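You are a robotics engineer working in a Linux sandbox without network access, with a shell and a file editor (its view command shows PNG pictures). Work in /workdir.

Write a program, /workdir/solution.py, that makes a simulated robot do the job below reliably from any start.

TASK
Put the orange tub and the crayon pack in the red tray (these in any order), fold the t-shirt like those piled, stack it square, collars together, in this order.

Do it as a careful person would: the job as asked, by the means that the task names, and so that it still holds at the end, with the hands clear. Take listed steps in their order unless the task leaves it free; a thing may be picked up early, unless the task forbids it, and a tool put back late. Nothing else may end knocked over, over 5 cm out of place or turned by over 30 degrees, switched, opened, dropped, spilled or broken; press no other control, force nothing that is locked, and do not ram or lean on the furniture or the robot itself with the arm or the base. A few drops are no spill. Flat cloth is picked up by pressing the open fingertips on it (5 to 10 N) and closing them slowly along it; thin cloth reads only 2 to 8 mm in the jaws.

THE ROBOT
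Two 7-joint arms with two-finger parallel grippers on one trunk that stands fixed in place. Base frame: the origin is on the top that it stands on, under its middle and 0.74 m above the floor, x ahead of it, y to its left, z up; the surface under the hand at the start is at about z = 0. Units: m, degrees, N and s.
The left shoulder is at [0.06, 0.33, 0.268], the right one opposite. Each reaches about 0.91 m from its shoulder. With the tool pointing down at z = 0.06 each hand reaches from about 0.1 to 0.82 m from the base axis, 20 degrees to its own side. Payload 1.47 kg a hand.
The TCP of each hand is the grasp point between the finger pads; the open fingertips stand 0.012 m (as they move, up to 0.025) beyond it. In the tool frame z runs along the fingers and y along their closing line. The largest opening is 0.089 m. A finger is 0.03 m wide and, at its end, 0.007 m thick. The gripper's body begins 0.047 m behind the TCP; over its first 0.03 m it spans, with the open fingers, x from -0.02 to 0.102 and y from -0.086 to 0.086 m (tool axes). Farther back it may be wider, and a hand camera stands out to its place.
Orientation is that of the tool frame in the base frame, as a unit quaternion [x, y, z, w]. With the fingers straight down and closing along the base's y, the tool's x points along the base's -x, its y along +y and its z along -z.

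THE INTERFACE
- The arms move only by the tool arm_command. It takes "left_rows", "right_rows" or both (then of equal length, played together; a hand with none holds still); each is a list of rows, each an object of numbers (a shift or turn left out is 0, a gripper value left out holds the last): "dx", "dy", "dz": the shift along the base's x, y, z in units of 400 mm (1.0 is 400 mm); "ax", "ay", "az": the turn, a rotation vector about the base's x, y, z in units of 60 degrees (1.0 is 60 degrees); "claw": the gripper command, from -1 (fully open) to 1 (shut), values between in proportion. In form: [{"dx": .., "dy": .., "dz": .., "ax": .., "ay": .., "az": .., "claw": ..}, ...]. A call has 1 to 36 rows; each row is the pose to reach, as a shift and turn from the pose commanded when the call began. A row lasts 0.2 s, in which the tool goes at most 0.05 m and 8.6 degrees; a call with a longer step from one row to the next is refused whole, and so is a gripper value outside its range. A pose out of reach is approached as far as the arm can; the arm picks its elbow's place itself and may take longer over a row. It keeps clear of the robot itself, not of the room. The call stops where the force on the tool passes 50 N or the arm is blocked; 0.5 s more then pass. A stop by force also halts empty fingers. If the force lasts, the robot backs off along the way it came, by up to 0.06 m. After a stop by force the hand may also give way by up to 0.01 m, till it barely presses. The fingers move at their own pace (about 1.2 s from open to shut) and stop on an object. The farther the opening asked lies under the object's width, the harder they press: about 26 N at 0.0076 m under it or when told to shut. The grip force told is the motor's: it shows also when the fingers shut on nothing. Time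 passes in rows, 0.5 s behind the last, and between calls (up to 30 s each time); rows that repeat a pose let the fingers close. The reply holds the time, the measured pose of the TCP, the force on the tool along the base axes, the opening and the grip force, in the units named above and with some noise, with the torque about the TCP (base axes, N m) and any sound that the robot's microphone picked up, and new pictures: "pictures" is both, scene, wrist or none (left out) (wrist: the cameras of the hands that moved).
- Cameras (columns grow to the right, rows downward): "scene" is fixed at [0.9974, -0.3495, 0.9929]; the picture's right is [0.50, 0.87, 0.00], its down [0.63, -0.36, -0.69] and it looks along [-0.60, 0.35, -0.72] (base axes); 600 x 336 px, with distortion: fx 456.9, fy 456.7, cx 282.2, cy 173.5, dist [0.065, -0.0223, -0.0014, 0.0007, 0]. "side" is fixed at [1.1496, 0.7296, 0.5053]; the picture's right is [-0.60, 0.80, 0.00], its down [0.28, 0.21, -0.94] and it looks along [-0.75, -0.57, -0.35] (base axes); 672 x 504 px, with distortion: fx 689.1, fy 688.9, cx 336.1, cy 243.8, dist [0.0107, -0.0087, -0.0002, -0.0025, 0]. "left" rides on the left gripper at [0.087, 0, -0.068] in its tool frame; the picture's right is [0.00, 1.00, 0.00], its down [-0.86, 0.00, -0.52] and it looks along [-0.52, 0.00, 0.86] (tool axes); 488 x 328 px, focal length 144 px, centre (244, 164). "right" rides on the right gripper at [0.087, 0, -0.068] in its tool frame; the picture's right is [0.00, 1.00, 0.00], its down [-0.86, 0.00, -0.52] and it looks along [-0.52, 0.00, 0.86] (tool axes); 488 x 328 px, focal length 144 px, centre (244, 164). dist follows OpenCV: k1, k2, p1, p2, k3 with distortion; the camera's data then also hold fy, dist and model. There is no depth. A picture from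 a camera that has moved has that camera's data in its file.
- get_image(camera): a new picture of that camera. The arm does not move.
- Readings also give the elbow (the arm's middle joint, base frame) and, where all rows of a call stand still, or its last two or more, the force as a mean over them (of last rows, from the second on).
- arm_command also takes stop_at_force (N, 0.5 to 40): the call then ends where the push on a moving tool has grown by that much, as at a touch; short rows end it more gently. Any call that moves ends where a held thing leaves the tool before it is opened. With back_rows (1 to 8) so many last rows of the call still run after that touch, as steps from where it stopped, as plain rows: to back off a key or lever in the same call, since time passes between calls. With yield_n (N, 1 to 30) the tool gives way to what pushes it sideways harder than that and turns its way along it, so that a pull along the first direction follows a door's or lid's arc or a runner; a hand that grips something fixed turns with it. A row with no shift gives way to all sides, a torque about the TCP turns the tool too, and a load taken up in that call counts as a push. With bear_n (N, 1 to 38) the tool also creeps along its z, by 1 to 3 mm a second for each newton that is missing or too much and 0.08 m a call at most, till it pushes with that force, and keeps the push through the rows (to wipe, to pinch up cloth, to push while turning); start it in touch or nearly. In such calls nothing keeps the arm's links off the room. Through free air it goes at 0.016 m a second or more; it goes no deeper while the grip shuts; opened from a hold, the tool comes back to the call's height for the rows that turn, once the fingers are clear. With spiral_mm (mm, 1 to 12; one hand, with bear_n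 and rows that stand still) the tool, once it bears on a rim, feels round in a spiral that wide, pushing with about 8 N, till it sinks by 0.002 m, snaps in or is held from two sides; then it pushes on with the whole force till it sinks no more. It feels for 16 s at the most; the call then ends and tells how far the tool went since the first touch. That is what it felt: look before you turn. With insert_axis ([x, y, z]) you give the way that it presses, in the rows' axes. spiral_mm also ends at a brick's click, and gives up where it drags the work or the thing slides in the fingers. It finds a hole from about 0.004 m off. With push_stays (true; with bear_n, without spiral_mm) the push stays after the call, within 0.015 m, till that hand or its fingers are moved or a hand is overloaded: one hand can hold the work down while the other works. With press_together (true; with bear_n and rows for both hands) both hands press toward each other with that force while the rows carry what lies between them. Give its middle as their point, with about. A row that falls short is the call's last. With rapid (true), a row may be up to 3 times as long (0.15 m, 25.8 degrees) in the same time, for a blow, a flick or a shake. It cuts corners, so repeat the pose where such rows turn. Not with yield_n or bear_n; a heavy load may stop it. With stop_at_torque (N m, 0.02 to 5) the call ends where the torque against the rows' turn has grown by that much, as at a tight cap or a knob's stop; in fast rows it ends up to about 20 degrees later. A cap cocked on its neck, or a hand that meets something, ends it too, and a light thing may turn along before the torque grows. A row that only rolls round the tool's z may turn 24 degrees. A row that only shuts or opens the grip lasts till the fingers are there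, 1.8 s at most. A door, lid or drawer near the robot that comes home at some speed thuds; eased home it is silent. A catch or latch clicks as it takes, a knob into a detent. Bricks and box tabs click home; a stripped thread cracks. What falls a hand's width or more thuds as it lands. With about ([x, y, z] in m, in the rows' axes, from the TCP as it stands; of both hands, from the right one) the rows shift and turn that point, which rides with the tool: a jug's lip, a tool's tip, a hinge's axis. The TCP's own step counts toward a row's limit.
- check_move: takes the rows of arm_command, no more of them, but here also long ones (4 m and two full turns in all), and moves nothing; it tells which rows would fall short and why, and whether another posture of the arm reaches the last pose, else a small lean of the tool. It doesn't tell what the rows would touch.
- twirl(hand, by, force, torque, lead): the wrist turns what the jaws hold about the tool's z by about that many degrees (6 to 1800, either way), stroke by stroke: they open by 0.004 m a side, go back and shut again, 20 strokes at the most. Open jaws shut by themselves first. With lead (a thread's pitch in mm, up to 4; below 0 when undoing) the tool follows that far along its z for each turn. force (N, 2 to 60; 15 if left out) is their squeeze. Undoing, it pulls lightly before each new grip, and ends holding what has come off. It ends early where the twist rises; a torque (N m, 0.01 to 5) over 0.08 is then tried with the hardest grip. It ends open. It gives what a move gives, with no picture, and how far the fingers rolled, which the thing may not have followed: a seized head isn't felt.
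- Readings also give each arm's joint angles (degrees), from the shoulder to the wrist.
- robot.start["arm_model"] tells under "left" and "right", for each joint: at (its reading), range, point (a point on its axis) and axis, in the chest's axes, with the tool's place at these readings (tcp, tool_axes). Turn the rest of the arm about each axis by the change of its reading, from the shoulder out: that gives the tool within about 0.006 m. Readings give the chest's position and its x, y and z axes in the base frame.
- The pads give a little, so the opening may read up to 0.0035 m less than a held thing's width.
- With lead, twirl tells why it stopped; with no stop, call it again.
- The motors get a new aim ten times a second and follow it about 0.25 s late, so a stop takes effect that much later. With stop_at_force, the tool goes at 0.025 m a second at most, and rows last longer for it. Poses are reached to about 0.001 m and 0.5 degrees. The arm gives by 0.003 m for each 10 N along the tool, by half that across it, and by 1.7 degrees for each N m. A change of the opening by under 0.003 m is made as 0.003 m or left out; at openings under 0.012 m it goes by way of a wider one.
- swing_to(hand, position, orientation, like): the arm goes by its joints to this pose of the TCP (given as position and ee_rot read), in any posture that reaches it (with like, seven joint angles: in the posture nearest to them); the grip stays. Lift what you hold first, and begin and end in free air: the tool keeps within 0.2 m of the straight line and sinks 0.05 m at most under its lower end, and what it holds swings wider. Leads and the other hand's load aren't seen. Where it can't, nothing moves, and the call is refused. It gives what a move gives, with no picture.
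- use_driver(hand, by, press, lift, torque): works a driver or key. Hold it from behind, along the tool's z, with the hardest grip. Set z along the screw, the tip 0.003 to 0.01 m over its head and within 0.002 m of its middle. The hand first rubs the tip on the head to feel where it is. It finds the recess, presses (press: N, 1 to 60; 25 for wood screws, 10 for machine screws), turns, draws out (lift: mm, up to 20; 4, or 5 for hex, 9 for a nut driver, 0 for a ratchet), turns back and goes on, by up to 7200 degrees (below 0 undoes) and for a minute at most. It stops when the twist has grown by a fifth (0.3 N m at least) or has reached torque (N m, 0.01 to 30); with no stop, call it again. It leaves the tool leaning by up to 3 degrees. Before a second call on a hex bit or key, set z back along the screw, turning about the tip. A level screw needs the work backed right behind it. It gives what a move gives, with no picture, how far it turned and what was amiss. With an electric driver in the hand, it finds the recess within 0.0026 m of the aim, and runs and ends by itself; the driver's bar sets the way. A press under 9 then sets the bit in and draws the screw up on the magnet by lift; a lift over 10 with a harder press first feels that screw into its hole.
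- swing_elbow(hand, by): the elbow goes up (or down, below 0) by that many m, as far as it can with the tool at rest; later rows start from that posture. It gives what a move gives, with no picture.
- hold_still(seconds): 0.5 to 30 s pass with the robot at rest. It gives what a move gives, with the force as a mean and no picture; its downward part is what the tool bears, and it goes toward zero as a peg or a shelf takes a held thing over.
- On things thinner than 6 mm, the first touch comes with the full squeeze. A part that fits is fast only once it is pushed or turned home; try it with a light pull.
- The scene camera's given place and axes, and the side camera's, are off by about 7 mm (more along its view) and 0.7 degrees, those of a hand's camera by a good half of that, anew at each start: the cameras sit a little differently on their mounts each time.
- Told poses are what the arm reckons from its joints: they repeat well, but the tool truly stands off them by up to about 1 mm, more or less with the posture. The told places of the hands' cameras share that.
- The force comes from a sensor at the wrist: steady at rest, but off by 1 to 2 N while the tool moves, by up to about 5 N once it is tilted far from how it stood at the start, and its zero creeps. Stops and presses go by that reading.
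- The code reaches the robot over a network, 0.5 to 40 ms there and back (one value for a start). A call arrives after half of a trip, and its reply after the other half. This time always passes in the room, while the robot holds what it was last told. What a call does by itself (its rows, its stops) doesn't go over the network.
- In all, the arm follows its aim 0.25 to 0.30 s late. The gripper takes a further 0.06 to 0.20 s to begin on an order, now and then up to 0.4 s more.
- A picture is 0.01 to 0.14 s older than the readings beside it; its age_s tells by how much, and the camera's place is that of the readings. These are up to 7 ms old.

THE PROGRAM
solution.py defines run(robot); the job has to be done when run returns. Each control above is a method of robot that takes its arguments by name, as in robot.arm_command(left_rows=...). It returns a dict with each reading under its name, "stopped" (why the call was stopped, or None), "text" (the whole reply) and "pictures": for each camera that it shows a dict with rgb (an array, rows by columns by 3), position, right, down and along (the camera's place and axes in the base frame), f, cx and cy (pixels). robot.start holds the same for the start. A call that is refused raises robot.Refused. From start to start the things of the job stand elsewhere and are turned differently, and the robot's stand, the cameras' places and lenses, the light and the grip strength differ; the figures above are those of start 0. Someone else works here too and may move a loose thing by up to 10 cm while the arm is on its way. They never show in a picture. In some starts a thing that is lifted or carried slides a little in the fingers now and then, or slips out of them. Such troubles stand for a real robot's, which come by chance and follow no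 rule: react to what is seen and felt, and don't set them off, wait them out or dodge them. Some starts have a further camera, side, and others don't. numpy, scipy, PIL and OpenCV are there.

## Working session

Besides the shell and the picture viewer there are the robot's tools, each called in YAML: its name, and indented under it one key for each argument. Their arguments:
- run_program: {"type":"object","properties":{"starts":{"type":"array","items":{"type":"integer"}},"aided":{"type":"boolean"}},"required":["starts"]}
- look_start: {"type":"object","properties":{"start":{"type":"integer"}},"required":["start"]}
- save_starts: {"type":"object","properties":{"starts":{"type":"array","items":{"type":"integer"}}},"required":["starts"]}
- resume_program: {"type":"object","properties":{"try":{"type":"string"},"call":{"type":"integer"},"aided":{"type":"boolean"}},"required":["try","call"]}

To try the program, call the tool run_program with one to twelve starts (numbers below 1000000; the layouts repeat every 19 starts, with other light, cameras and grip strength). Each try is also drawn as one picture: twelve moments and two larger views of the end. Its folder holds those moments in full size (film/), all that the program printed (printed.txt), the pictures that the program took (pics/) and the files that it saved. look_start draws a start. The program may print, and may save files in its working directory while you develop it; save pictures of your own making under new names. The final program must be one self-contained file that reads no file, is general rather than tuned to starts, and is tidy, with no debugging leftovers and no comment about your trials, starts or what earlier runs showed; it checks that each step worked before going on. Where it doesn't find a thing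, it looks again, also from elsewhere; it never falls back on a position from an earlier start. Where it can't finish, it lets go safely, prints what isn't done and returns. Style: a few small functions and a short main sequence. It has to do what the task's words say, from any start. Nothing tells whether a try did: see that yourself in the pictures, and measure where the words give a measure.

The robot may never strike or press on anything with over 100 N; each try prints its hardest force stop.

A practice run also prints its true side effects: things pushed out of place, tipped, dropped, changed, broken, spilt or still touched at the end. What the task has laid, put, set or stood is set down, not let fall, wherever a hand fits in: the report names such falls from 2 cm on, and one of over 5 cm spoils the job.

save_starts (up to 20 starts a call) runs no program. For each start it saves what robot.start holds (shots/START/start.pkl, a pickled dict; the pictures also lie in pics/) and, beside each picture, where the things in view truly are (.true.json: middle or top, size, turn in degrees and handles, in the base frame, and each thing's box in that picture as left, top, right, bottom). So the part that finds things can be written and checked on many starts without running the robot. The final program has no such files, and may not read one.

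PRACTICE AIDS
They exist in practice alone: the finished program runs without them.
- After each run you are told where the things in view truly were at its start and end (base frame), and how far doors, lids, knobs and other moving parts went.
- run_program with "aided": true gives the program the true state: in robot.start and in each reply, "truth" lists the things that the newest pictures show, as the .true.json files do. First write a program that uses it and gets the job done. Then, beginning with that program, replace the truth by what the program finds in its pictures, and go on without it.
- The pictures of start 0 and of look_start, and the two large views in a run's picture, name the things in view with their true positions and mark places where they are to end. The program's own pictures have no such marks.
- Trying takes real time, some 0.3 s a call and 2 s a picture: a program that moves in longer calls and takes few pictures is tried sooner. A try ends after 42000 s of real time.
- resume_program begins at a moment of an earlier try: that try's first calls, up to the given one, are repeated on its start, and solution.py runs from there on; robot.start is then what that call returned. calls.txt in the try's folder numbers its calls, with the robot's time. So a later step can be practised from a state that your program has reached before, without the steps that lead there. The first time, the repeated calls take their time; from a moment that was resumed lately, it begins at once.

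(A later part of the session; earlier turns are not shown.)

View /workdir/out/a.png

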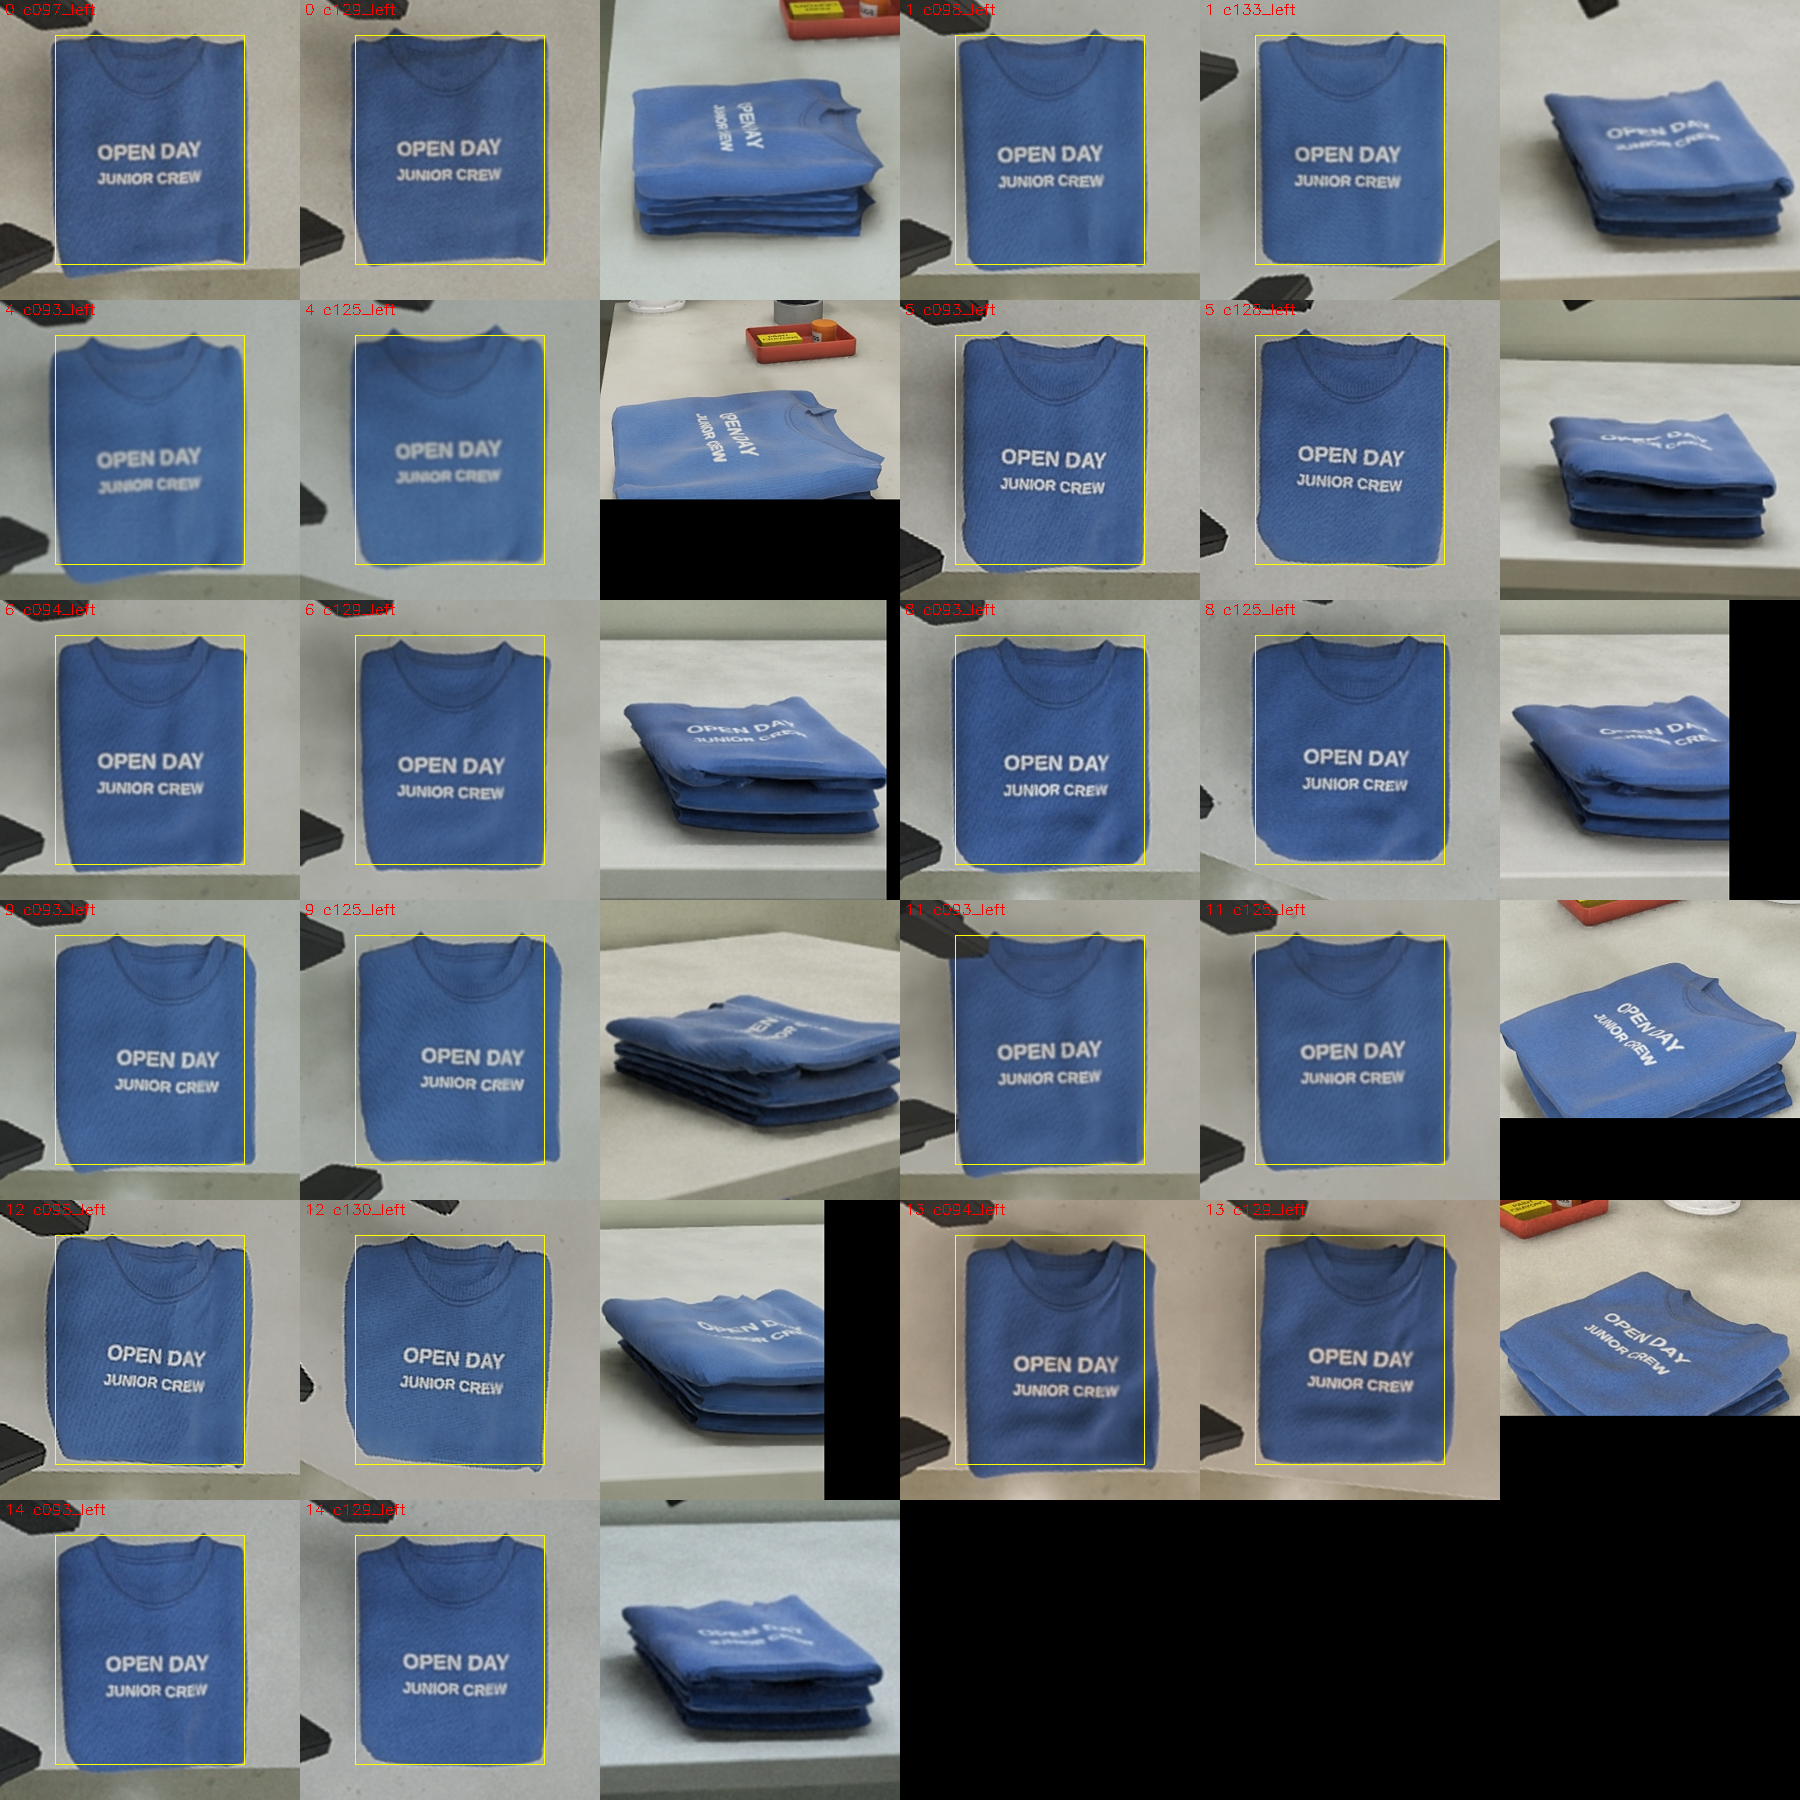

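View /workdir/runs/020_start10/c100_left.png

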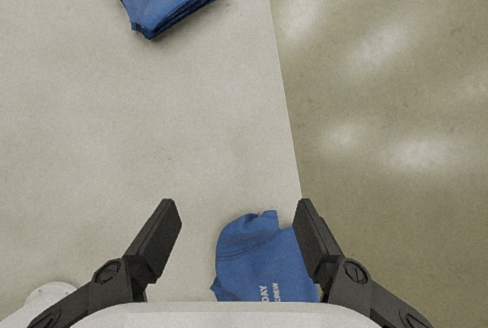

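```bash
cd /workdir && grep -H "held thing" runs/0[12]*/log.txt | cut -c1-150 | awk '{print}' | tail -45 | cut -c6-140
```

```text
010_start12/log.txt:[11] t=20.7 27s L uv[-0.048, 0.382] z0.0942 F[0.1, -0.5, -0.1] op0.0029 g21.1 R uv[-0.087, 0.016] z0.0883 F[-0.2, 0
010_start12/log.txt:TROUBLE stopped in row 3 (right hand): the held thing left the tool; the commanded pose is now the measured one
013_start1/log.txt:[59] t=102.2 7s L uv[0.018, 0.125] z0.0813 F[0.2, -0.1, -0.5] op0.0791 g0.0 eL[-0.26, 0.4] q[56, 13, -46, 140, -14, 
013_start1/log.txt:TROUBLE stopped in row 3 (left hand): the held thing left the tool; the commanded pose is now the measured one
013_start13/log.txt:[59] t=95.4 6s L uv[0.021, 0.128] z0.0936 F[-0.3, -0.4, 0.7] op0.0792 g0.1 eL[-0.23, 0.44] q[23, 6, -16, 143, -8, 8
013_start13/log.txt:TROUBLE stopped in row 2 (left hand): the held thing left the tool; the commanded pose is now the measured one
013_start3/log.txt:[59] t=92.5 7s L uv[0.019, 0.125] z0.0952 F[0.4, 0.2, -0.5] op0.0792 g0.0 eL[-0.25, 0.42] q[56, 9, -47, 141, -15, 12
013_start3/log.txt:TROUBLE stopped in row 3 (left hand): the held thing left the tool; the commanded pose is now the measured one
013_start4/log.txt:[63] t=101.3 6s L uv[0.02, 0.129] z0.0932 F[-0.1, 0.0, 0.0] op0.0784 g0.1 eL[-0.22, 0.45] q[-1, 6, 8, 144, 0, 8, -3]
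013_start4/log.txt:TROUBLE stopped in row 2 (left hand): the held thing left the tool; the commanded pose is now the measured one
013_start6/log.txt:[63] t=100.3 5s L uv[0.018, 0.128] z0.0953 F[0.2, 0.4, -0.6] op0.0801 g0.1 eL[-0.24, 0.44] q[38, 6, -30, 143, -10, 9
013_start6/log.txt:TROUBLE stopped in row 2 (left hand): the held thing left the tool; the commanded pose is now the measured one
013_start7/log.txt:[59] t=95.1 7s L uv[0.02, 0.127] z0.0855 F[0.3, 0.2, 0.0] op0.0783 g0.1 eL[-0.23, 0.43] q[30, 8, -23, 143, -13, 7, 2
013_start7/log.txt:TROUBLE stopped in row 3 (left hand): the held thing left the tool; the commanded pose is now the measured one
014_start1/log.txt:[61] t=103.4 5s L uv[0.016, 0.126] z0.0982 F[0.4, -0.1, -0.4] op0.0791 g0.0 eL[-0.26, 0.42] q[61, 9, -51, 140, -18, 
014_start13/log.txt:[61] t=96.7 6s L uv[0.019, 0.129] z0.0952 F[-0.2, -0.2, 0.8] op0.0783 g0.1 eL[-0.23, 0.44] q[19, 5, -12, 144, -9, 8
014_start3/log.txt:[61] t=94.0 9s L uv[0.016, 0.127] z0.0954 F[0.1, 0.1, -0.8] op0.0805 g0.1 eL[-0.25, 0.42] q[56, 8, -47, 142, -17, 12
014_start4/log.txt:[61] t=101.5 6s L uv[0.02, 0.131] z0.097 F[-0.1, -0.2, -0.3] op0.0787 g0.0 eL[-0.22, 0.45] q[-1, 5, 8, 144, 0, 8, -3
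014_start6/log.txt:[61] t=98.4 6s L uv[0.017, 0.129] z0.1003 F[0.2, 0.7, -0.2] op0.0801 g0.1 eL[-0.24, 0.44] q[36, 5, -28, 144, -10, 9,
014_start7/log.txt:[61] t=96.2 8s L uv[0.019, 0.129] z0.0977 F[0.4, 0.1, 0.3] op0.0794 g0.2 eL[-0.24, 0.44] q[34, 6, -26, 143, -14, 10,
017_start0/log.txt:[66] t=104.0 9s L uv[-0.006, 0.102] z0.0967 F[0.3, 0.1, -0.5] op0.0792 g0.0 eL[-0.22, 0.44] q[-6, 7, 17, 138, -39, 1
017_start1/log.txt:[65] t=112.3 7s L uv[-0.024, 0.103] z0.0967 F[0.0, -0.1, -0.6] op0.0789 g0.1 eL[-0.25, 0.41] q[40, 10, -22, 131, -28
017_start13/log.txt:[64] t=96.9 8s L uv[-0.005, 0.102] z0.0846 F[-0.4, -0.7, 0.8] op0.0781 g0.1 eL[-0.24, 0.42] q[33, 9, -22, 139, -26,
017_start3/log.txt:[61] t=96.5 7s L uv[-0.023, 0.105] z0.098 F[0.0, 0.2, 0.1] op0.0788 g0.0 eL[-0.24, 0.42] q[33, 8, -16, 134, -32, 29,
017_start4/log.txt:[60] t=105.0 6s L uv[-0.021, 0.109] z0.0962 F[0.0, -0.1, -0.2] op0.0787 g0.0 eL[-0.23, 0.45] q[11, 5, 0, 143, -24, 1
017_start6/log.txt:[59] t=95.7 10s L uv[-0.007, 0.102] z0.0955 F[0.1, 0.4, -0.3] op0.0794 g0.1 eL[-0.21, 0.44] q[-4, 8, 16, 137, -41, 1
017_start7/log.txt:[59] t=93.9 9s L uv[-0.005, 0.1] z0.0945 F[0.2, 0.1, 0.4] op0.0783 g0.1 eL[-0.24, 0.43] q[29, 8, -16, 137, -30, 18, 
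017_start9/log.txt:[58] t=102.0 7s L uv[-0.008, 0.098] z0.096 F[0.3, 0.1, 0.3] op0.0796 g0.1 eL[-0.2, 0.43] q[-8, 11, 24, 131, -44, 33,
019_start12/log.txt:[64] t=93.8 8s L uv[-0.003, 0.103] z0.1053 F[0.3, -0.2, 0.0] op0.08 g0.1 eL[-0.23, 0.45] q[0, 5, 9, 142, -10, 10, 1
019_start16/log.txt:[64] t=101.8 7s L uv[-0.005, 0.102] z0.1043 F[0.1, -0.9, -1.0] op0.08 g0.0 eL[-0.22, 0.44] q[5, 7, 8, 135, -38, 25,
019_start2/log.txt:[69] t=105.5 7s L uv[-0.005, 0.103] z0.1039 F[-0.5, 0.0, 0.3] op0.08 g0.0 eL[-0.22, 0.44] q[3, 7, 10, 136, -39, 24, 
019_start7/log.txt:[71] t=113.3 7s L uv[-0.005, 0.103] z0.104 F[0.3, 0.1, 0.2] op0.0802 g0.0 eL[-0.24, 0.43] q[27, 6, -14, 138, -32, 18
019_start8/log.txt:[64] t=102.1 8s L uv[-0.003, 0.103] z0.1105 F[0.0, 0.2, -0.1] op0.0801 g0.0 eL[-0.23, 0.45] q[11, 4, 0, 141, -17, 12
020_start0/log.txt:[67] t=102.3 5s L uv[-0.004, 0.103] z0.1053 F[0.3, 0.3, 0.0] op0.0796 g0.0 eL[-0.21, 0.45] q[-17, 7, 28, 138, -40, 2
020_start1/log.txt:[69] t=117.7 7s L uv[-0.007, 0.099] z0.104 F[0.0, -0.3, -0.5] op0.08 g0.0 eL[-0.24, 0.41] q[39, 11, -22, 129, -29, 3
020_start10/log.txt:[64] t=95.8 9s L uv[0.356, 0.151] z0.0584 F[-1.4, 0.3, 2.2] op0.08 g1.0 eL[-0.05, 0.4] q[-19, 48, 4, 83, -9, 26, 8]
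020_start12/log.txt:[64] t=99.5 5s L uv[-0.004, 0.104] z0.1042 F[-0.2, -0.6, -0.1] op0.0796 g0.1 eL[-0.23, 0.45] q[2, 5, 8, 142, -10, 1
020_start13/log.txt:[64] t=96.5 5s L uv[-0.005, 0.103] z0.1042 F[-0.4, -0.5, 0.5] op0.0796 g0.0 eL[-0.24, 0.44] q[28, 6, -16, 139, -28,
020_start14/log.txt:[64] t=96.0 4s L uv[-0.005, 0.103] z0.1039 F[-0.1, 0.1, -0.3] op0.08 g0.1 eL[-0.21, 0.45] q[-15, 7, 27, 138, -40, 1
020_start14/log.txt:[104] t=160.2 41s L uv[-0.059, 0.146] z0.1325 F[-0.1, -0.1, 0.3] op0.0884 g0.1 eL[-0.25, 0.47] q[-9, 0, 23, 134, 0,
020_start5/log.txt:[64] t=99.5 5s L uv[-0.005, 0.104] z0.1056 F[0.6, 0.3, 0.8] op0.0797 g0.0 eL[-0.22, 0.45] q[-6, 6, 17, 139, -34, 17,
020_start6/log.txt:[64] t=99.7 7s L uv[-0.005, 0.101] z0.1097 F[0.2, 0.4, -0.1] op0.0794 g0.0 eL[-0.22, 0.45] q[-15, 6, 27, 136, -39, 2
020_start8/log.txt:[64] t=97.8 7s L uv[-0.004, 0.104] z0.1103 F[0.0, -0.1, 0.1] op0.0801 g0.0 eL[-0.23, 0.45] q[12, 4, -1, 141, -19, 12
```

```bash
cd /workdir && ls -la dev/old; for f in dev/old/*; do echo "== $f: $(grep -h '^def ' $f | sed 's/def //; s/(.*//' | tr '\n' ' ')"; done; ls runs | sed 's/_.*//' | uniq -c | tr '\n' ' '
```

```text
total 108
drwxr-xr-x 2 agent agent 4096 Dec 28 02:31 .
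drwxr-xr-x 3 agent agent 4096 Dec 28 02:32 ..
-rw-r--r-- 1 agent agent 4268 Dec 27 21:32 base.py
-rw-r--r-- 1 agent agent 2781 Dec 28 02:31 dbg.py
-rw-r--r-- 1 agent agent  958 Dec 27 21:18 e1.py
-rw-r--r-- 1 agent agent  943 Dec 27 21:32 e2.py
-rw-r--r-- 1 agent agent  543 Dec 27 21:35 e3.py
-rw-r--r-- 1 agent agent 2947 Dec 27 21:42 e4.py
-rw-r--r-- 1 agent agent 5941 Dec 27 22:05 e5.py
-rw-r--r-- 1 agent agent 7832 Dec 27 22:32 e6.py
-rw-r--r-- 1 agent agent 2161 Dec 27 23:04 e7.py
-rw-r--r-- 1 agent agent 5109 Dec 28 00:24 e8.py
-rw-r--r-- 1 agent agent 6373 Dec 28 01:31 e9.py
-rw-r--r-- 1 agent agent 2239 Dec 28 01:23 lib.py
-rw-r--r-- 1 agent agent 1365 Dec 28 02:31 p0_head.py
-rw-r--r-- 1 agent agent 4737 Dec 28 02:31 p1_motion.py
-rw-r--r-- 1 agent agent 4662 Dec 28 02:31 p2_vision.py
-rw-r--r-- 1 agent agent 4397 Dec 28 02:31 p3_tray.py
-rw-r--r-- 1 agent agent 3341 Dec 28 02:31 p4_cloth.py
== dev/old/base.py: print grip_rot claw 
== dev/old/dbg.py: log watch find_solid which _picture 
== dev/old/e1.py: run 
== dev/old/e2.py: run 
== dev/old/e3.py: run 
== dev/old/e4.py: pinch fold_under run 
== dev/old/e5.py: tipped up pinch fold_under sides halve carry run 
== dev/old/e6.py: tipped leaning up pinch fold_under rect sides halve carry run 
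== dev/old/e7.py: tipped leaning up piles run 
== dev/old/e8.py: halve slide side_under job run 
== dev/old/e9.py: pinch let_go halve see_pile slide zlay push job run 
== dev/old/lib.py: tipped leaning up pinch look pile_truth 
== dev/old/p0_head.py: heading bearing wrap distance 
== dev/old/p1_motion.py: pose rotation wrist_yaw 
== dev/old/p2_vision.py: project on_level colours colour_mask fit_solid find_solid view_pose 
== dev/old/p3_tray.py: survey post_clearance grasp_yaw pick_up put_in_tray fill_tray 
== dev/old/p4_cloth.py: area cloth_outlines mirror_axis open_shirt folded_shirt 
      1 002       2 003       4 004       8 005       6 006       5 007       2 008       5 009       6 010       2 011       1 012       6 013       6 014       2 015       2 016       8 017       8 018      12 019      12 020 
```

```bash
cd /workdir; ls; ls dev tools; for f in dev/p0_head.py dev/p1_motion.py dev/p2_vision.py; do echo "=== $f"; cat $f; done
```

```text
dev
out
pics
runs
shots
solution.py
start0
tools
dev:
dbg.py
old
p0_head.py
p1_motion.py
p2_vision.py
p3_tray.py
p4_cloth.py
p5_fold.py
p6_main.py
v1.py

tools:
cal.py
geo.py
hm.py
lg.sh
mk.sh
mock.py
mont.py
multi.py
ov.py
pin.py
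res.py
sd.py
sheet.py
tfit.py
tpile.py
tr.py
=== dev/p0_head.py
"""Puts the tub and the crayon pack in the tray, folds the t-shirt and stacks it on its pile.

Both hands fold the shirt, by hanging it up and laying it down: first in half, then its sides under.
Only the left hand reaches the pile, so it is drawn near for the second fold and then pushed back.
"""
from contextlib import suppress
from dataclasses import dataclass

import cv2
import numpy as np
from scipy.interpolate import CubicHermiteSpline
from scipy.optimize import least_squares
from scipy.spatial import cKDTree
from scipy.spatial.transform import Rotation

# The robot (m, degrees).
HANDS = ("left", "right")
SHOULDER = {"left": np.array([0.06, 0.33]), "right": np.array([0.06, -0.33])}
POSTS = (SHOULDER["left"], SHOULDER["right"], np.zeros(2))  # both columns and the trunk
OPEN = 0.089
TIP = 0.025  # shut fingertips beyond the TCP
CAMERA_IN_TOOL = np.array([0.087, 0.0, -0.068])
TIP_IN_CAMERA = np.array([0.048, 0.021, 0.101])  # an open fingertip: to either side, down and ahead
SHOULDER_HEIGHT, WRIST_REACH, WRIST_TO_TCP = 0.268, 0.675, 0.27

# The table: a point of its front edge, and the directions along that edge and inwards from it.
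EDGE, ALONG, INWARDS = np.array([0.651, 0.127]), 45.0, 135.0

# The things: length, width and height, and the range of their hue.
SIZE = {"tub": (0.044, 0.044, 0.042), "pack": (0.07, 0.04, 0.022), "tray": (0.17, 0.11, 0.03)}
HUE = {"tray": (-15, 13), "tub": (16, 36), "pack": (42, 64), "cloth": (200, 240)}


class Trouble(Exception):
    """A step did not work out."""


def heading(degrees):
    return np.array([np.cos(np.radians(degrees)), np.sin(np.radians(degrees))])


def bearing(vector):
    return float(np.degrees(np.arctan2(vector[1], vector[0])))


def wrap(degrees, period=360):
    return (degrees + period / 2) % period - period / 2


def distance(a, b):
    return float(np.linalg.norm(np.asarray(a)[:2] - np.asarray(b)[:2]))


def on_table(along, inwards):
    return EDGE + along * heading(ALONG) + inwards * heading(INWARDS)

=== dev/p1_motion.py

# ---------------------------------------------------------------- motion

def pose(xy, z, yaw, tilt=0.0, roll=0.0):
    """A hand's pose as six numbers. The camera looks towards yaw; tilt swings the fingertips
    that way too, roll swings them to the left of it."""
    return np.array([xy[0], xy[1], z, yaw, tilt, roll], float)


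def rotation(p):
    return Rotation.from_euler("ZYX", [p[3], -p[4], p[5]], degrees=True) * Rotation.from_quat([0, 1, 0, 0])


def wrist_yaw(hand, xy, yaw):
    """The same yaw, counted so that the last joint stays inside its range."""
    middle = bearing(np.asarray(xy) - SHOULDER[hand]) + (180 if hand == "left" else -180)
    return middle + wrap(yaw - middle)


def up(p, height):
    return p + [0, 0, height, 0, 0, 0]


def tips_at(hand, xy, z, yaw, tilt=0.0):
    """The pose with the shut fingertips at that place, leaning outwards as far as the reach needs."""
    yaw, shoulder = wrist_yaw(hand, xy, yaw), np.append(SHOULDER[hand], SHOULDER_HEIGHT)
    for lean in range(61):
        p = pose(xy, z, yaw, *(lean * heading(bearing(xy - SHOULDER[hand]) - yaw) + [tilt, 0]))
        fingers = rotation(p).apply([0, 0, 1])
        p[:3] -= TIP * fingers
        if np.linalg.norm(p[:3] - WRIST_TO_TCP * fingers - shoulder) < WRIST_REACH:
            break
    return up(p, 0.014 * abs(np.sin(np.radians(p[4]))))  # a tilted fingertip stands on its corner


class Arms:
    """Moves the hands to absolute poses and keeps the newest readings."""

    def __init__(self, robot):
        self.robot, self.reply = robot, robot.start
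        self.at = {hand: self.measured(hand) for hand in HANDS}
        self.mount_errors = {hand: [] for hand in HANDS}

    def measured(self, hand):
        turn = Rotation.from_quat(self.reply[hand + "_ee_rot"]) * Rotation.from_quat([0, 1, 0, 0]).inv()
        yaw, pitch, roll = turn.as_euler("ZYX", degrees=True)
        x, y, z = self.reply[hand + "_position"]
        return pose((x, y), z, wrist_yaw(hand, (x, y), yaw), -pitch, roll)

    def opening(self, hand):
        return self.reply[hand + "_opening"]

    def force(self, hand):
        return float(np.linalg.norm(self.reply[hand + "_ft_force"]))

    def row(self, hand, p, opening=None):
        shift = (p[:3] - self.at[hand][:3]) / 0.4
        turn = (rotation(p) * rotation(self.at[hand]).inv()).as_rotvec(degrees=True) / 60
        row = dict(zip(("dx", "dy", "dz", "ax", "ay", "az"), map(float, [*shift, *turn])))
        if opening is not None:
            row["claw"] = float(np.clip(1 - 2 * opening / OPEN, -1, 1))
        return row

    def play(self, paths, openings, **options):
        """Runs one pose and one opening a row. True if nothing stopped it and the hands arrived."""
        for first in range(0, len(openings), 36):
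            part = slice(first, first + 36)
            rows = {hand + "_rows": [self.row(hand, *step) for step in zip(path[part], openings[part])]
                    for hand, path in paths.items()}
            self.reply = self.robot.arm_command(**rows, **options)
            arrived = not self.reply["stopped"]
            for hand, path in paths.items():
                self.at[hand] = path[part][-1].copy()
                miss = np.linalg.norm(self.at[hand][:3] - self.reply[hand + "_position"])
                if self.reply["stopped"] or "bear_n" in options or miss > 0.01 or self.force(hand) < 2.5:
                    self.at[hand] = self.measured(hand)
                arrived &= miss < 0.02
            if not arrived:
                return False
        return True

    def move(self, *stops, step=0.045, turn=8.0, opening=None, rest=0, **options):
        """Goes through the stops, each a dict of poses by hand, on straight lines."""
        paths = {hand: [self.at[hand]] for hand in stops[0]}
        for stop in stops:
            legs = {hand: stop[hand] - path[-1] for hand, path in paths.items()}
            count = max(max(np.linalg.norm(leg[:3]) / step, np.linalg.norm(leg[3:]) / turn) for leg in legs.values())
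            count = max(1, int(np.ceil(count)))
            for hand, path in paths.items():
                path.extend(np.linspace(path[-1], stop[hand], count + 1)[1:])
        paths = {hand: path[1:] + path[-1:] * rest for hand, path in paths.items()}
        return self.play(paths, [opening] * len(next(iter(paths.values()))), **options)

    def go(self, *stops, **options):
        """A move that has to arrive."""
        if not self.move(*stops, **options):
            raise Trouble(self.reply["stopped"] or "a pose was out of reach")

    def jaws(self, hands, *openings, **options):
        return self.play({hand: [self.at[hand]] * len(openings) for hand in hands}, openings, **options)

    def raised(self, hand, z):
        p = self.at[hand].copy()
        p[2] = max(p[2], z)
        return p

    def rise(self, hands, z, **options):
        """Lifts the hands to z. Pressed fingers that spring back stop a move, so it is tried twice."""
        above = {hand: self.raised(hand, z) for hand in hands}
        if not self.move(above, step=0.03, **options):
            self.go(above, step=0.03, **options)

    def swing(self, hand, p):
        """Goes to the pose by the joints, into the posture with the elbow up and off the wall."""
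        side, inward = (-1, 15) if hand == "left" else (1, 0)
        way = bearing(p[:2] - SHOULDER[hand])
        like = [side * way - inward, -15, inward, 125, 0, 70, wrap(180 - side * (p[3] - way))]
        self.reply = self.robot.swing_to(hand=hand, position=p[:3].tolist(), like=[float(q) for q in like],
                                         orientation=rotation(p).as_quat().tolist())
        self.at[hand] = self.measured(hand)

    def picture(self, hand):
        """A picture of the hand's camera, with the camera's place corrected."""
        cam = dict(self.robot.get_image(camera=hand)["pictures"][hand])
        error = mount_error(cam) if self.opening(hand) > OPEN - 0.002 else None
        if error is not None:
            self.mount_errors[hand].append(error)
        error = np.median(self.mount_errors[hand] or [np.zeros(3)], axis=0)
        cam["position"] = cam["position"] + error @ np.array([cam["right"], cam["down"], cam["along"]])
        return cam

=== dev/p2_vision.py

# ---------------------------------------------------------------- vision

def project(cam, points):
    rays = np.asarray(points, float) - cam["position"]
    depth = np.maximum(rays @ cam["along"], 1e-3)
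    return np.stack([cam["f"] * (rays @ cam["right"]) / depth + cam["cx"],
                     cam["f"] * (rays @ cam["down"]) / depth + cam["cy"]], -1)


def on_level(cam, pixels, z):
    """Where the pixels' rays meet the level z; far away for those that don't."""
    x, y = ((np.asarray(pixels, float) - [cam["cx"], cam["cy"]]) / cam["f"]).T
    rays = np.asarray(cam["along"]) + np.multiply.outer(x, cam["right"]) + np.multiply.outer(y, cam["down"])
    length = (cam["position"][2] - z) / np.maximum(-rays[..., 2], 1e-3)
    return cam["position"][:2] + rays[..., :2] * length[..., None]


def colours(cam):
    """Hue, saturation and value, with the pale table top taken as grey of value 0.7."""
    rgb = cv2.GaussianBlur(np.asarray(cam["rgb"], np.float32) / 255, (0, 0), 0.7)
    _, saturation, value = cv2.split(cv2.cvtColor(rgb, cv2.COLOR_RGB2HSV))
    pale = saturation <= max(0.3, np.percentile(saturation, 5))
    pale &= value >= np.percentile(value[pale], 60)
    return cv2.split(cv2.cvtColor(0.7 * rgb / np.median(rgb[pale], 0), cv2.COLOR_RGB2HSV))


def colour_mask(cam, name):
    hue, saturation, value = colours(cam)
    low, high = HUE[name]
    mask = ((hue - low) % 360 < high - low) & (saturation > (0.25 if name == "cloth" else 0.4)) & (value > 0.17)
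    return cv2.medianBlur(mask.astype(np.uint8), 3)


def mount_error(cam):
    """How far a hand's camera sits from its told place, in its own axes, by where it shows the open
    fingertips. None if they aren't plain to see."""
    value, centre, tips = colours(cam)[2], np.array([cam["cx"], cam["cy"]]), []
    for side in (-1, 1):
        left, top = np.int32(centre + cam["f"] * TIP_IN_CAMERA[:2] * [side, 1] / TIP_IN_CAMERA[2] - [40, 25])
        window = value[top:top + 60, left:left + 80]
        _, labels = cv2.connectedComponents(cv2.medianBlur(np.uint8(window < np.percentile(window, 8) + 0.1), 3))
        rows, columns = np.nonzero(labels == np.bincount(labels[labels > 0], minlength=1).argmax())
        end = columns[rows < rows.min() + 3]
        if rows.min() == 0 or np.ptp(end) > 16:
            return None
        tips.append(([left + end.mean(), top + rows.min()] - centre) / cam["f"])
    apart = tips[1] - tips[0]
    error = TIP_IN_CAMERA * [0, 1, 1] - np.append(np.mean(tips, 0), 1) * 2 * TIP_IN_CAMERA[0] / apart[0]
    return error if abs(apart[1]) < 0.03 and np.linalg.norm(error) < 0.025 else None


@dataclass
class Thing:
    xy: np.ndarray
    yaw: float  # of its length
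    size: tuple
    misfit: float = 0.0
    round: bool = False

    def outline(self):
        along, across = heading(self.yaw) * self.size[0] / 2, heading(self.yaw + 90) * self.size[1] / 2
        if self.round:
            return self.xy + heading(np.arange(0, 360, 15)).T * self.size[0] / 2
        return self.xy + np.array([along + across, along - across, -along - across, across - along])

    def depth_of(self, xy):
        """How far the point lies inside the outline (below 0: outside)."""
        return cv2.pointPolygonTest(np.float32(self.outline() * 1000), tuple(np.multiply(xy, 1000.0)), True) / 1000


def fit_solid(cam, pixels, size, is_round):
    """Places a box or an upright, tapered tub on the table so that its silhouette is the pixels' hull."""
    ways = heading(np.arange(0, 360, 10))
    seen = (pixels @ ways).max(0) + 0.8
    guess = on_level(cam, pixels.mean(0), size[2] * 0.7)
    scale = np.linalg.norm(np.append(guess, size[2]) - cam["position"]) / cam["f"]

    def misses(x):
        rim = Thing(x[:2], x[2], size, round=is_round).outline()
        foot = x[:2] + (rim - x[:2]) * (0.8 if is_round else 1.0)
        corners = [(*xy, size[2]) for xy in rim] + [(*xy, 0.002) for xy in foot]
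        return ((project(cam, corners) @ ways).max(0) - seen) * scale

    fits = [least_squares(misses, [*guess, yaw], x_scale=[0.01, 0.01, 20], loss="soft_l1", f_scale=0.002, max_nfev=25)
            for yaw in ([0] if is_round else [0, 60, 120])]
    best = min(fits, key=lambda fit: fit.cost)
    return Thing(best.x[:2], best.x[2], size, float(np.sqrt(np.mean(best.fun ** 2))), is_round)


def find_solid(cam, name):
    """The tub, the pack or the tray in a hand's picture, or None."""
    mask, size = colour_mask(cam, name), SIZE[name]
    count, labels = cv2.connectedComponents(cv2.dilate(mask, np.ones((5, 5), np.uint8)))
    shapes = [(size, name == "tub")]
    if name != "tray":
        shapes.append(((size[0], size[2], size[1]), False))  # fallen on its side
    found = []
    for label in range(1, count):
        pixels = np.argwhere((labels == label) & (mask > 0))[:, ::-1]
        spread = on_level(cam, pixels, size[2])
        cut = pixels.min() < 1 or (pixels.max(0) > np.array(mask.shape[::-1]) - 2).any()
        if len(pixels) < 30 or cut or distance(spread.mean(0), cam["position"]) > 0.55:
            continue
        if 0.5 * size[1] < np.ptp(spread, axis=0).max() < 3 * size[0]:
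            for rank, shape in enumerate(shapes):
                thing = fit_solid(cam, cv2.convexHull(np.int32(pixels))[:, 0].astype(float), *shape)
                found.append((thing.misfit + 0.001 * rank, thing))
    best = min(found, key=lambda entry: entry[0], default=(1, None))
    return best[1] if best[0] < 0.004 + 0.03 * size[0] else None


def view_pose(hand, xy, height, yaw, tilt=-15.0):
    """The pose that puts the hand's camera at that height over xy."""
    p = pose(xy, height, yaw, tilt)
    p[:3] -= rotation(p).apply(CAMERA_IN_TOOL)
    p[3] = wrist_yaw(hand, p[:2], yaw)
    return p
```

```bash
cd /workdir; for f in dev/p3_tray.py dev/p4_cloth.py; do echo "=== $f"; cat $f; done
```

```text
=== dev/p3_tray.py

# ---------------------------------------------------------------- into the tray

LEFT_ASIDE = pose(on_table(0.12, 0.27), 0.22, 200)
TRAY_VIEWS = (((0.22, 0.06), -45), ((0.22, -0.08), -135), ((0.38, 0.12), -45), ((0.2, 0.15), -10))


def survey(arms):
    """Finds the tray, the tub and the pack with the right hand's camera, from more places if need be."""
    things = {}
    for xy, yaw in TRAY_VIEWS:
        arms.move({"right": arms.raised("right", 0.12)}, {"right": view_pose("right", xy, 0.36, yaw)},
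                  opening=OPEN, rest=1)
        cam = arms.picture("right")
        for name in SIZE:
            things[name] = things.get(name) or find_solid(cam, name)
        if all(things.values()):
            return things
    raise Trouble("not found: " + ", ".join(name for name, thing in things.items() if not thing))


def post_clearance(xy, yaw):
    """How far the hand's body and its camera keep from the robot's columns and trunk."""
    parts = [xy - 0.10 * heading(yaw), xy + 0.05 * heading(yaw), xy + 0.07 * heading(yaw + 90), xy + 0.07 * heading(yaw - 90)]
    return min(distance(part, post) for part in parts for post in POSTS) - 0.075


def grasp_yaw(thing, others, now):
    """The yaw of the right hand that leaves most room round its fingers, with little turning."""
    def merit(yaw):
        fingers = [thing.xy + side * (thing.size[1] / 2 + 0.02) * heading(yaw + 90) + edge * heading(yaw)
                   for side in (-1, 1) for edge in (-0.015, 0.015)]
        room = min(-other.depth_of(finger) for other in others for finger in fingers)
        at_joint_end = abs(wrap(yaw - bearing(thing.xy - SHOULDER["right"]))) < 15
        return min(room, 0.025) + 3 * min(post_clearance(thing.xy, yaw), 0.035) - abs(yaw - now) * 3e-5 - at_joint_end

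    yaws = np.arange(0, 360, 15) if thing.round else thing.yaw + np.array([0, 180])
    return max((wrist_yaw("right", thing.xy, yaw) for yaw in yaws), key=merit)


def pick_up(arms, name, things):
    """Takes the thing with the right hand. Gives the height of the grip, or None if it isn't held."""
    thing, others = things[name], [other for key, other in things.items() if key != name]
    for _ in range(4):
        yaw = grasp_yaw(thing, others, arms.at["right"][3])
        arms.move({"right": pose(thing.xy, 0.09, yaw)}, opening=OPEN, rest=1)
        thing, before = find_solid(arms.picture("right"), name), thing
        if thing is None:
            return None
        if distance(thing.xy, before.xy) < 0.015 and (thing.round or abs(wrap(thing.yaw - yaw, 180)) < 12):
            break
    else:
        return None
    yaw += 0 if thing.round else wrap(thing.yaw - yaw, 180)
    width, z = thing.size[1], max(0.028, thing.size[2] - 0.008)
    arms.move({"right": pose(thing.xy, z + 0.04, yaw)}, opening=width + 0.03, rest=1)
    again = find_solid(arms.picture("right"), name)
    if again is None or distance(again.xy, thing.xy) > 0.008:
        return None
    if not arms.move({"right": pose(thing.xy, z, yaw)}, step=0.01, stop_at_force=6):
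        return None
    arms.jaws(["right"], width - 0.008)
    if arms.opening("right") < width - 0.006 or not arms.move({"right": pose(thing.xy, z + 0.05, yaw)}, step=0.025):
        return None
    return z


def put_in_tray(arms, name, things):
    """One go at setting the thing down in the free half of the tray."""
    tray, other = things["tray"], things["pack" if name == "tub" else "tub"]
    grip_z = pick_up(arms, name, things)
    if grip_z is not None:
        ends = [tray.xy + side * (0.046 if name == "tub" else 0.036) * heading(tray.yaw) for side in (-1, 1)]
        spot = max(ends, key=lambda end: distance(end, other.xy if tray.depth_of(other.xy) > 0 else things[name].xy))
        yaw = min((wrist_yaw("right", spot, tray.yaw + turn) for turn in (0, 180)),
                  key=lambda yaw: abs(yaw - arms.at["right"][3]))
        if arms.move({"right": pose(spot, grip_z + 0.05, yaw)}, step=0.03):
            arms.move({"right": pose(spot, grip_z - 0.003, yaw)}, step=0.01, stop_at_force=2.5)
    arms.jaws(["right"], things[name].size[1] + 0.016)


def fill_tray(arms):
    arms.swing("left", LEFT_ASIDE)
    arms.swing("right", view_pose("right", TRAY_VIEWS[0][0], 0.36, TRAY_VIEWS[0][1]))
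    for _ in range(9):
        things = survey(arms)
        todo = [name for name in ("tub", "pack") if things["tray"].depth_of(things[name].xy) < 0.015]
        if not todo:
            return
        put_in_tray(arms, todo[0], things)
    raise Trouble("not in the tray: " + ", ".join(todo))

=== dev/p4_cloth.py

# ---------------------------------------------------------------- seeing cloth

RIGHT_ASIDE = pose((0.27, -0.25), 0.25, -100)
CREASE_PLACE = on_table(-0.34, 0.014)  # for the halved shirt, in front of the tray
STACK_PLACE = on_table(0.0, 0.15)  # for the pile, where both hands reach it
WIDTH, LENGTH = 0.185, 0.222  # of a folded shirt


class Sheet:
    """An outline of cloth in its own axes: v runs towards the collar, u to the right of that."""

    def __init__(self, outline, axis):
        self.outline, self.axis = outline, axis
        self.u, self.v = outline @ heading(axis - 90), outline @ heading(axis)

    def point(self, u, v):
        return u * heading(self.axis - 90) + v * heading(self.axis)

    def across(self, v):
        """The left and the right edge at v."""
        near = np.abs(self.v - v) < max(0.003, np.abs(self.v - v).min() + 0.001)
        return np.array([self.u[near].min(), self.u[near].max()])

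    def along(self, u):
        """The bottom and the top edge at u."""
        near = np.abs(self.u - u) < max(0.003, np.abs(self.u - u).min() + 0.001)
        return np.array([self.v[near].min(), self.v[near].max()])

    def size(self):
        return np.array([np.ptp(self.u), np.ptp(self.v)])

    def middle(self):
        return self.point(self.across(self.v.mean()).mean(), (self.v.min() + self.v.max()) / 2)

    def squared(self, first, last):
        """The same outline with its axis along the sides, between two distances from the bottom."""
        levels = self.v.min() + np.linspace(first, last, 15)
        slope = np.polyfit(levels, [self.across(v).mean() for v in levels], 1)[0]
        return Sheet(self.outline, self.axis - np.degrees(np.arctan(slope)))


def cloth_outlines(cam, z):
    """The outlines of the cloth in a hand's picture, on the level z, as evenly spaced points."""
    outlines = []
    for contour in cv2.findContours(colour_mask(cam, "cloth"), cv2.RETR_EXTERNAL, cv2.CHAIN_APPROX_NONE)[0]:
        outline = on_level(cam, contour[:, 0], z)
        near = np.linalg.norm(outline - cam["position"][:2], axis=1).max() < 0.8
        if near and len(outline) > 60 and cv2.contourArea(np.float32(outline)) > 0.015:
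            steps = np.append(0, np.cumsum(np.linalg.norm(np.diff(outline, axis=0), axis=1) + 1e-9))
            even = np.arange(0, steps[-1], 0.002)
            outlines.append(np.column_stack([np.interp(even, steps, column) for column in outline.T]))
    return outlines


def mirror_axis(outline):
    """The direction of the outline's line of symmetry (either way), and how far it is from symmetric."""
    points = outline[::3] - outline.mean(0)
    tree = cKDTree(points)
    misfit = [tree.query(points - 2 * np.outer(points @ heading(a + 90), heading(a + 90)))[0].mean() for a in range(180)]
    return float(np.argmin(misfit)), min(misfit)


def open_shirt(outline):
    """The outline as a shirt that lies spread out, or None."""
    axis, misfit = mirror_axis(outline)
    sheet = Sheet(outline, axis)
    if sheet.v[sheet.u.argmax()] < (sheet.v.min() + sheet.v.max()) / 2:  # the sleeves are at the collar's end
        sheet = Sheet(outline, axis + 180)
    return sheet.squared(0.03, 0.2) if misfit < 0.02 and min(sheet.size()) > 0.35 else None


def halved_shirt(outline):
    """The outline as a shirt folded in half with a straight crease at the bottom, or None."""
    sheet = Sheet(outline, INWARDS)
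    places = sheet.u.mean() + np.linspace(-0.11, 0.11, 12)
    slope = np.polyfit(places, [sheet.along(u)[0] for u in places], 1)[0]
    sheet = Sheet(outline, INWARDS + np.degrees(np.arctan(slope)))
    width, length = sheet.size()
    return sheet if abs(slope) < 0.3 and width > 0.34 and abs(length - LENGTH) < 0.04 else None


def folded_shirt(outline):
    """The outline as a folded shirt, with its axis towards the notch of the collar, or None."""
    def notch(sheet):
        tops = [sheet.along(sheet.u.mean() + u)[1] for u in (-0.05, -0.04, 0, 0.04, 0.05)]
        return min(max(tops[:2]), max(tops[3:])) - tops[2]

    turn = cv2.minAreaRect(np.float32(outline))[2]
    sheet = max((Sheet(outline, turn + 90 * quarter) for quarter in range(4)), key=notch)
    is_block = cv2.contourArea(np.float32(outline)) > 0.7 * sheet.size().prod()
    return sheet.squared(0.03, 0.16) if is_block and 0.15 < sheet.size().min() and sheet.size().max() < 0.3 else None


def has_moved(sheet, cam, z):
    """Whether the picture shows cloth round the shirt's body, where there was none."""
    body = sheet.outline[np.abs(sheet.u - sheet.u.mean()) < 0.185]
    outwards = body - body.mean(0)
    ring = body + 0.02 * outwards / np.linalg.norm(outwards, axis=1, keepdims=True)
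    ring = ring[(np.linalg.norm(ring - cam["position"][:2], axis=1) < 0.3) & ((ring - EDGE) @ heading(INWARDS) > 0.01)]
    mask = colour_mask(cam, "cloth")
    pixels = np.int32(project(cam, np.column_stack([ring, np.full(len(ring), z)])))
    columns, rows = pixels[((pixels >= 0) & (pixels < mask.shape[::-1])).all(1)].T
    return mask[rows, columns].sum() > 40


def see_cloth(arms, hand, fit, z, xy, height, yaw, tilt):
    """Looks down on xy, then from places round it, till fit makes a sheet of an outline."""
    arms.rise(HANDS, 0.14)
    if hand == "left":
        arms.go({"right": RIGHT_ASIDE}, opening=OPEN)
    else:
        arms.swing("left", LEFT_ASIDE)
    for along, inwards, higher in ((0, 0, 0), (-0.04, 0.03, 0.03), (0.04, 0, 0), (0, 0.08, 0.02), (0, -0.04, 0)):
        view = view_pose(hand, xy + along * heading(ALONG) + inwards * heading(INWARDS), height + higher, yaw, tilt)
        if hand == "left":
            arms.swing(hand, view)
        arms.move({hand: view}, opening=OPEN, rest=1)
        for outline in sorted(cloth_outlines(arms.picture(hand), z), key=lambda outline: distance(outline.mean(0), xy)):
            sheet = fit(outline)
            if sheet:
                return sheet
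    raise Trouble("no " + fit.__name__.replace("_", " ") + " in sight")


def see_open(arms):
    return see_cloth(arms, "left", open_shirt, 0.004, on_table(-0.01, 0.27), 0.46, 315, -12)


def see_halved(arms):
    return see_cloth(arms, "right", halved_shirt, 0.006, CREASE_PLACE + 0.11 * heading(INWARDS), 0.4, -45, -20)


def see_pile(arms, near, z=0.035):
    return see_cloth(arms, "left", folded_shirt, z, near - 0.03 * heading(30), 0.31, 215, -30)
```

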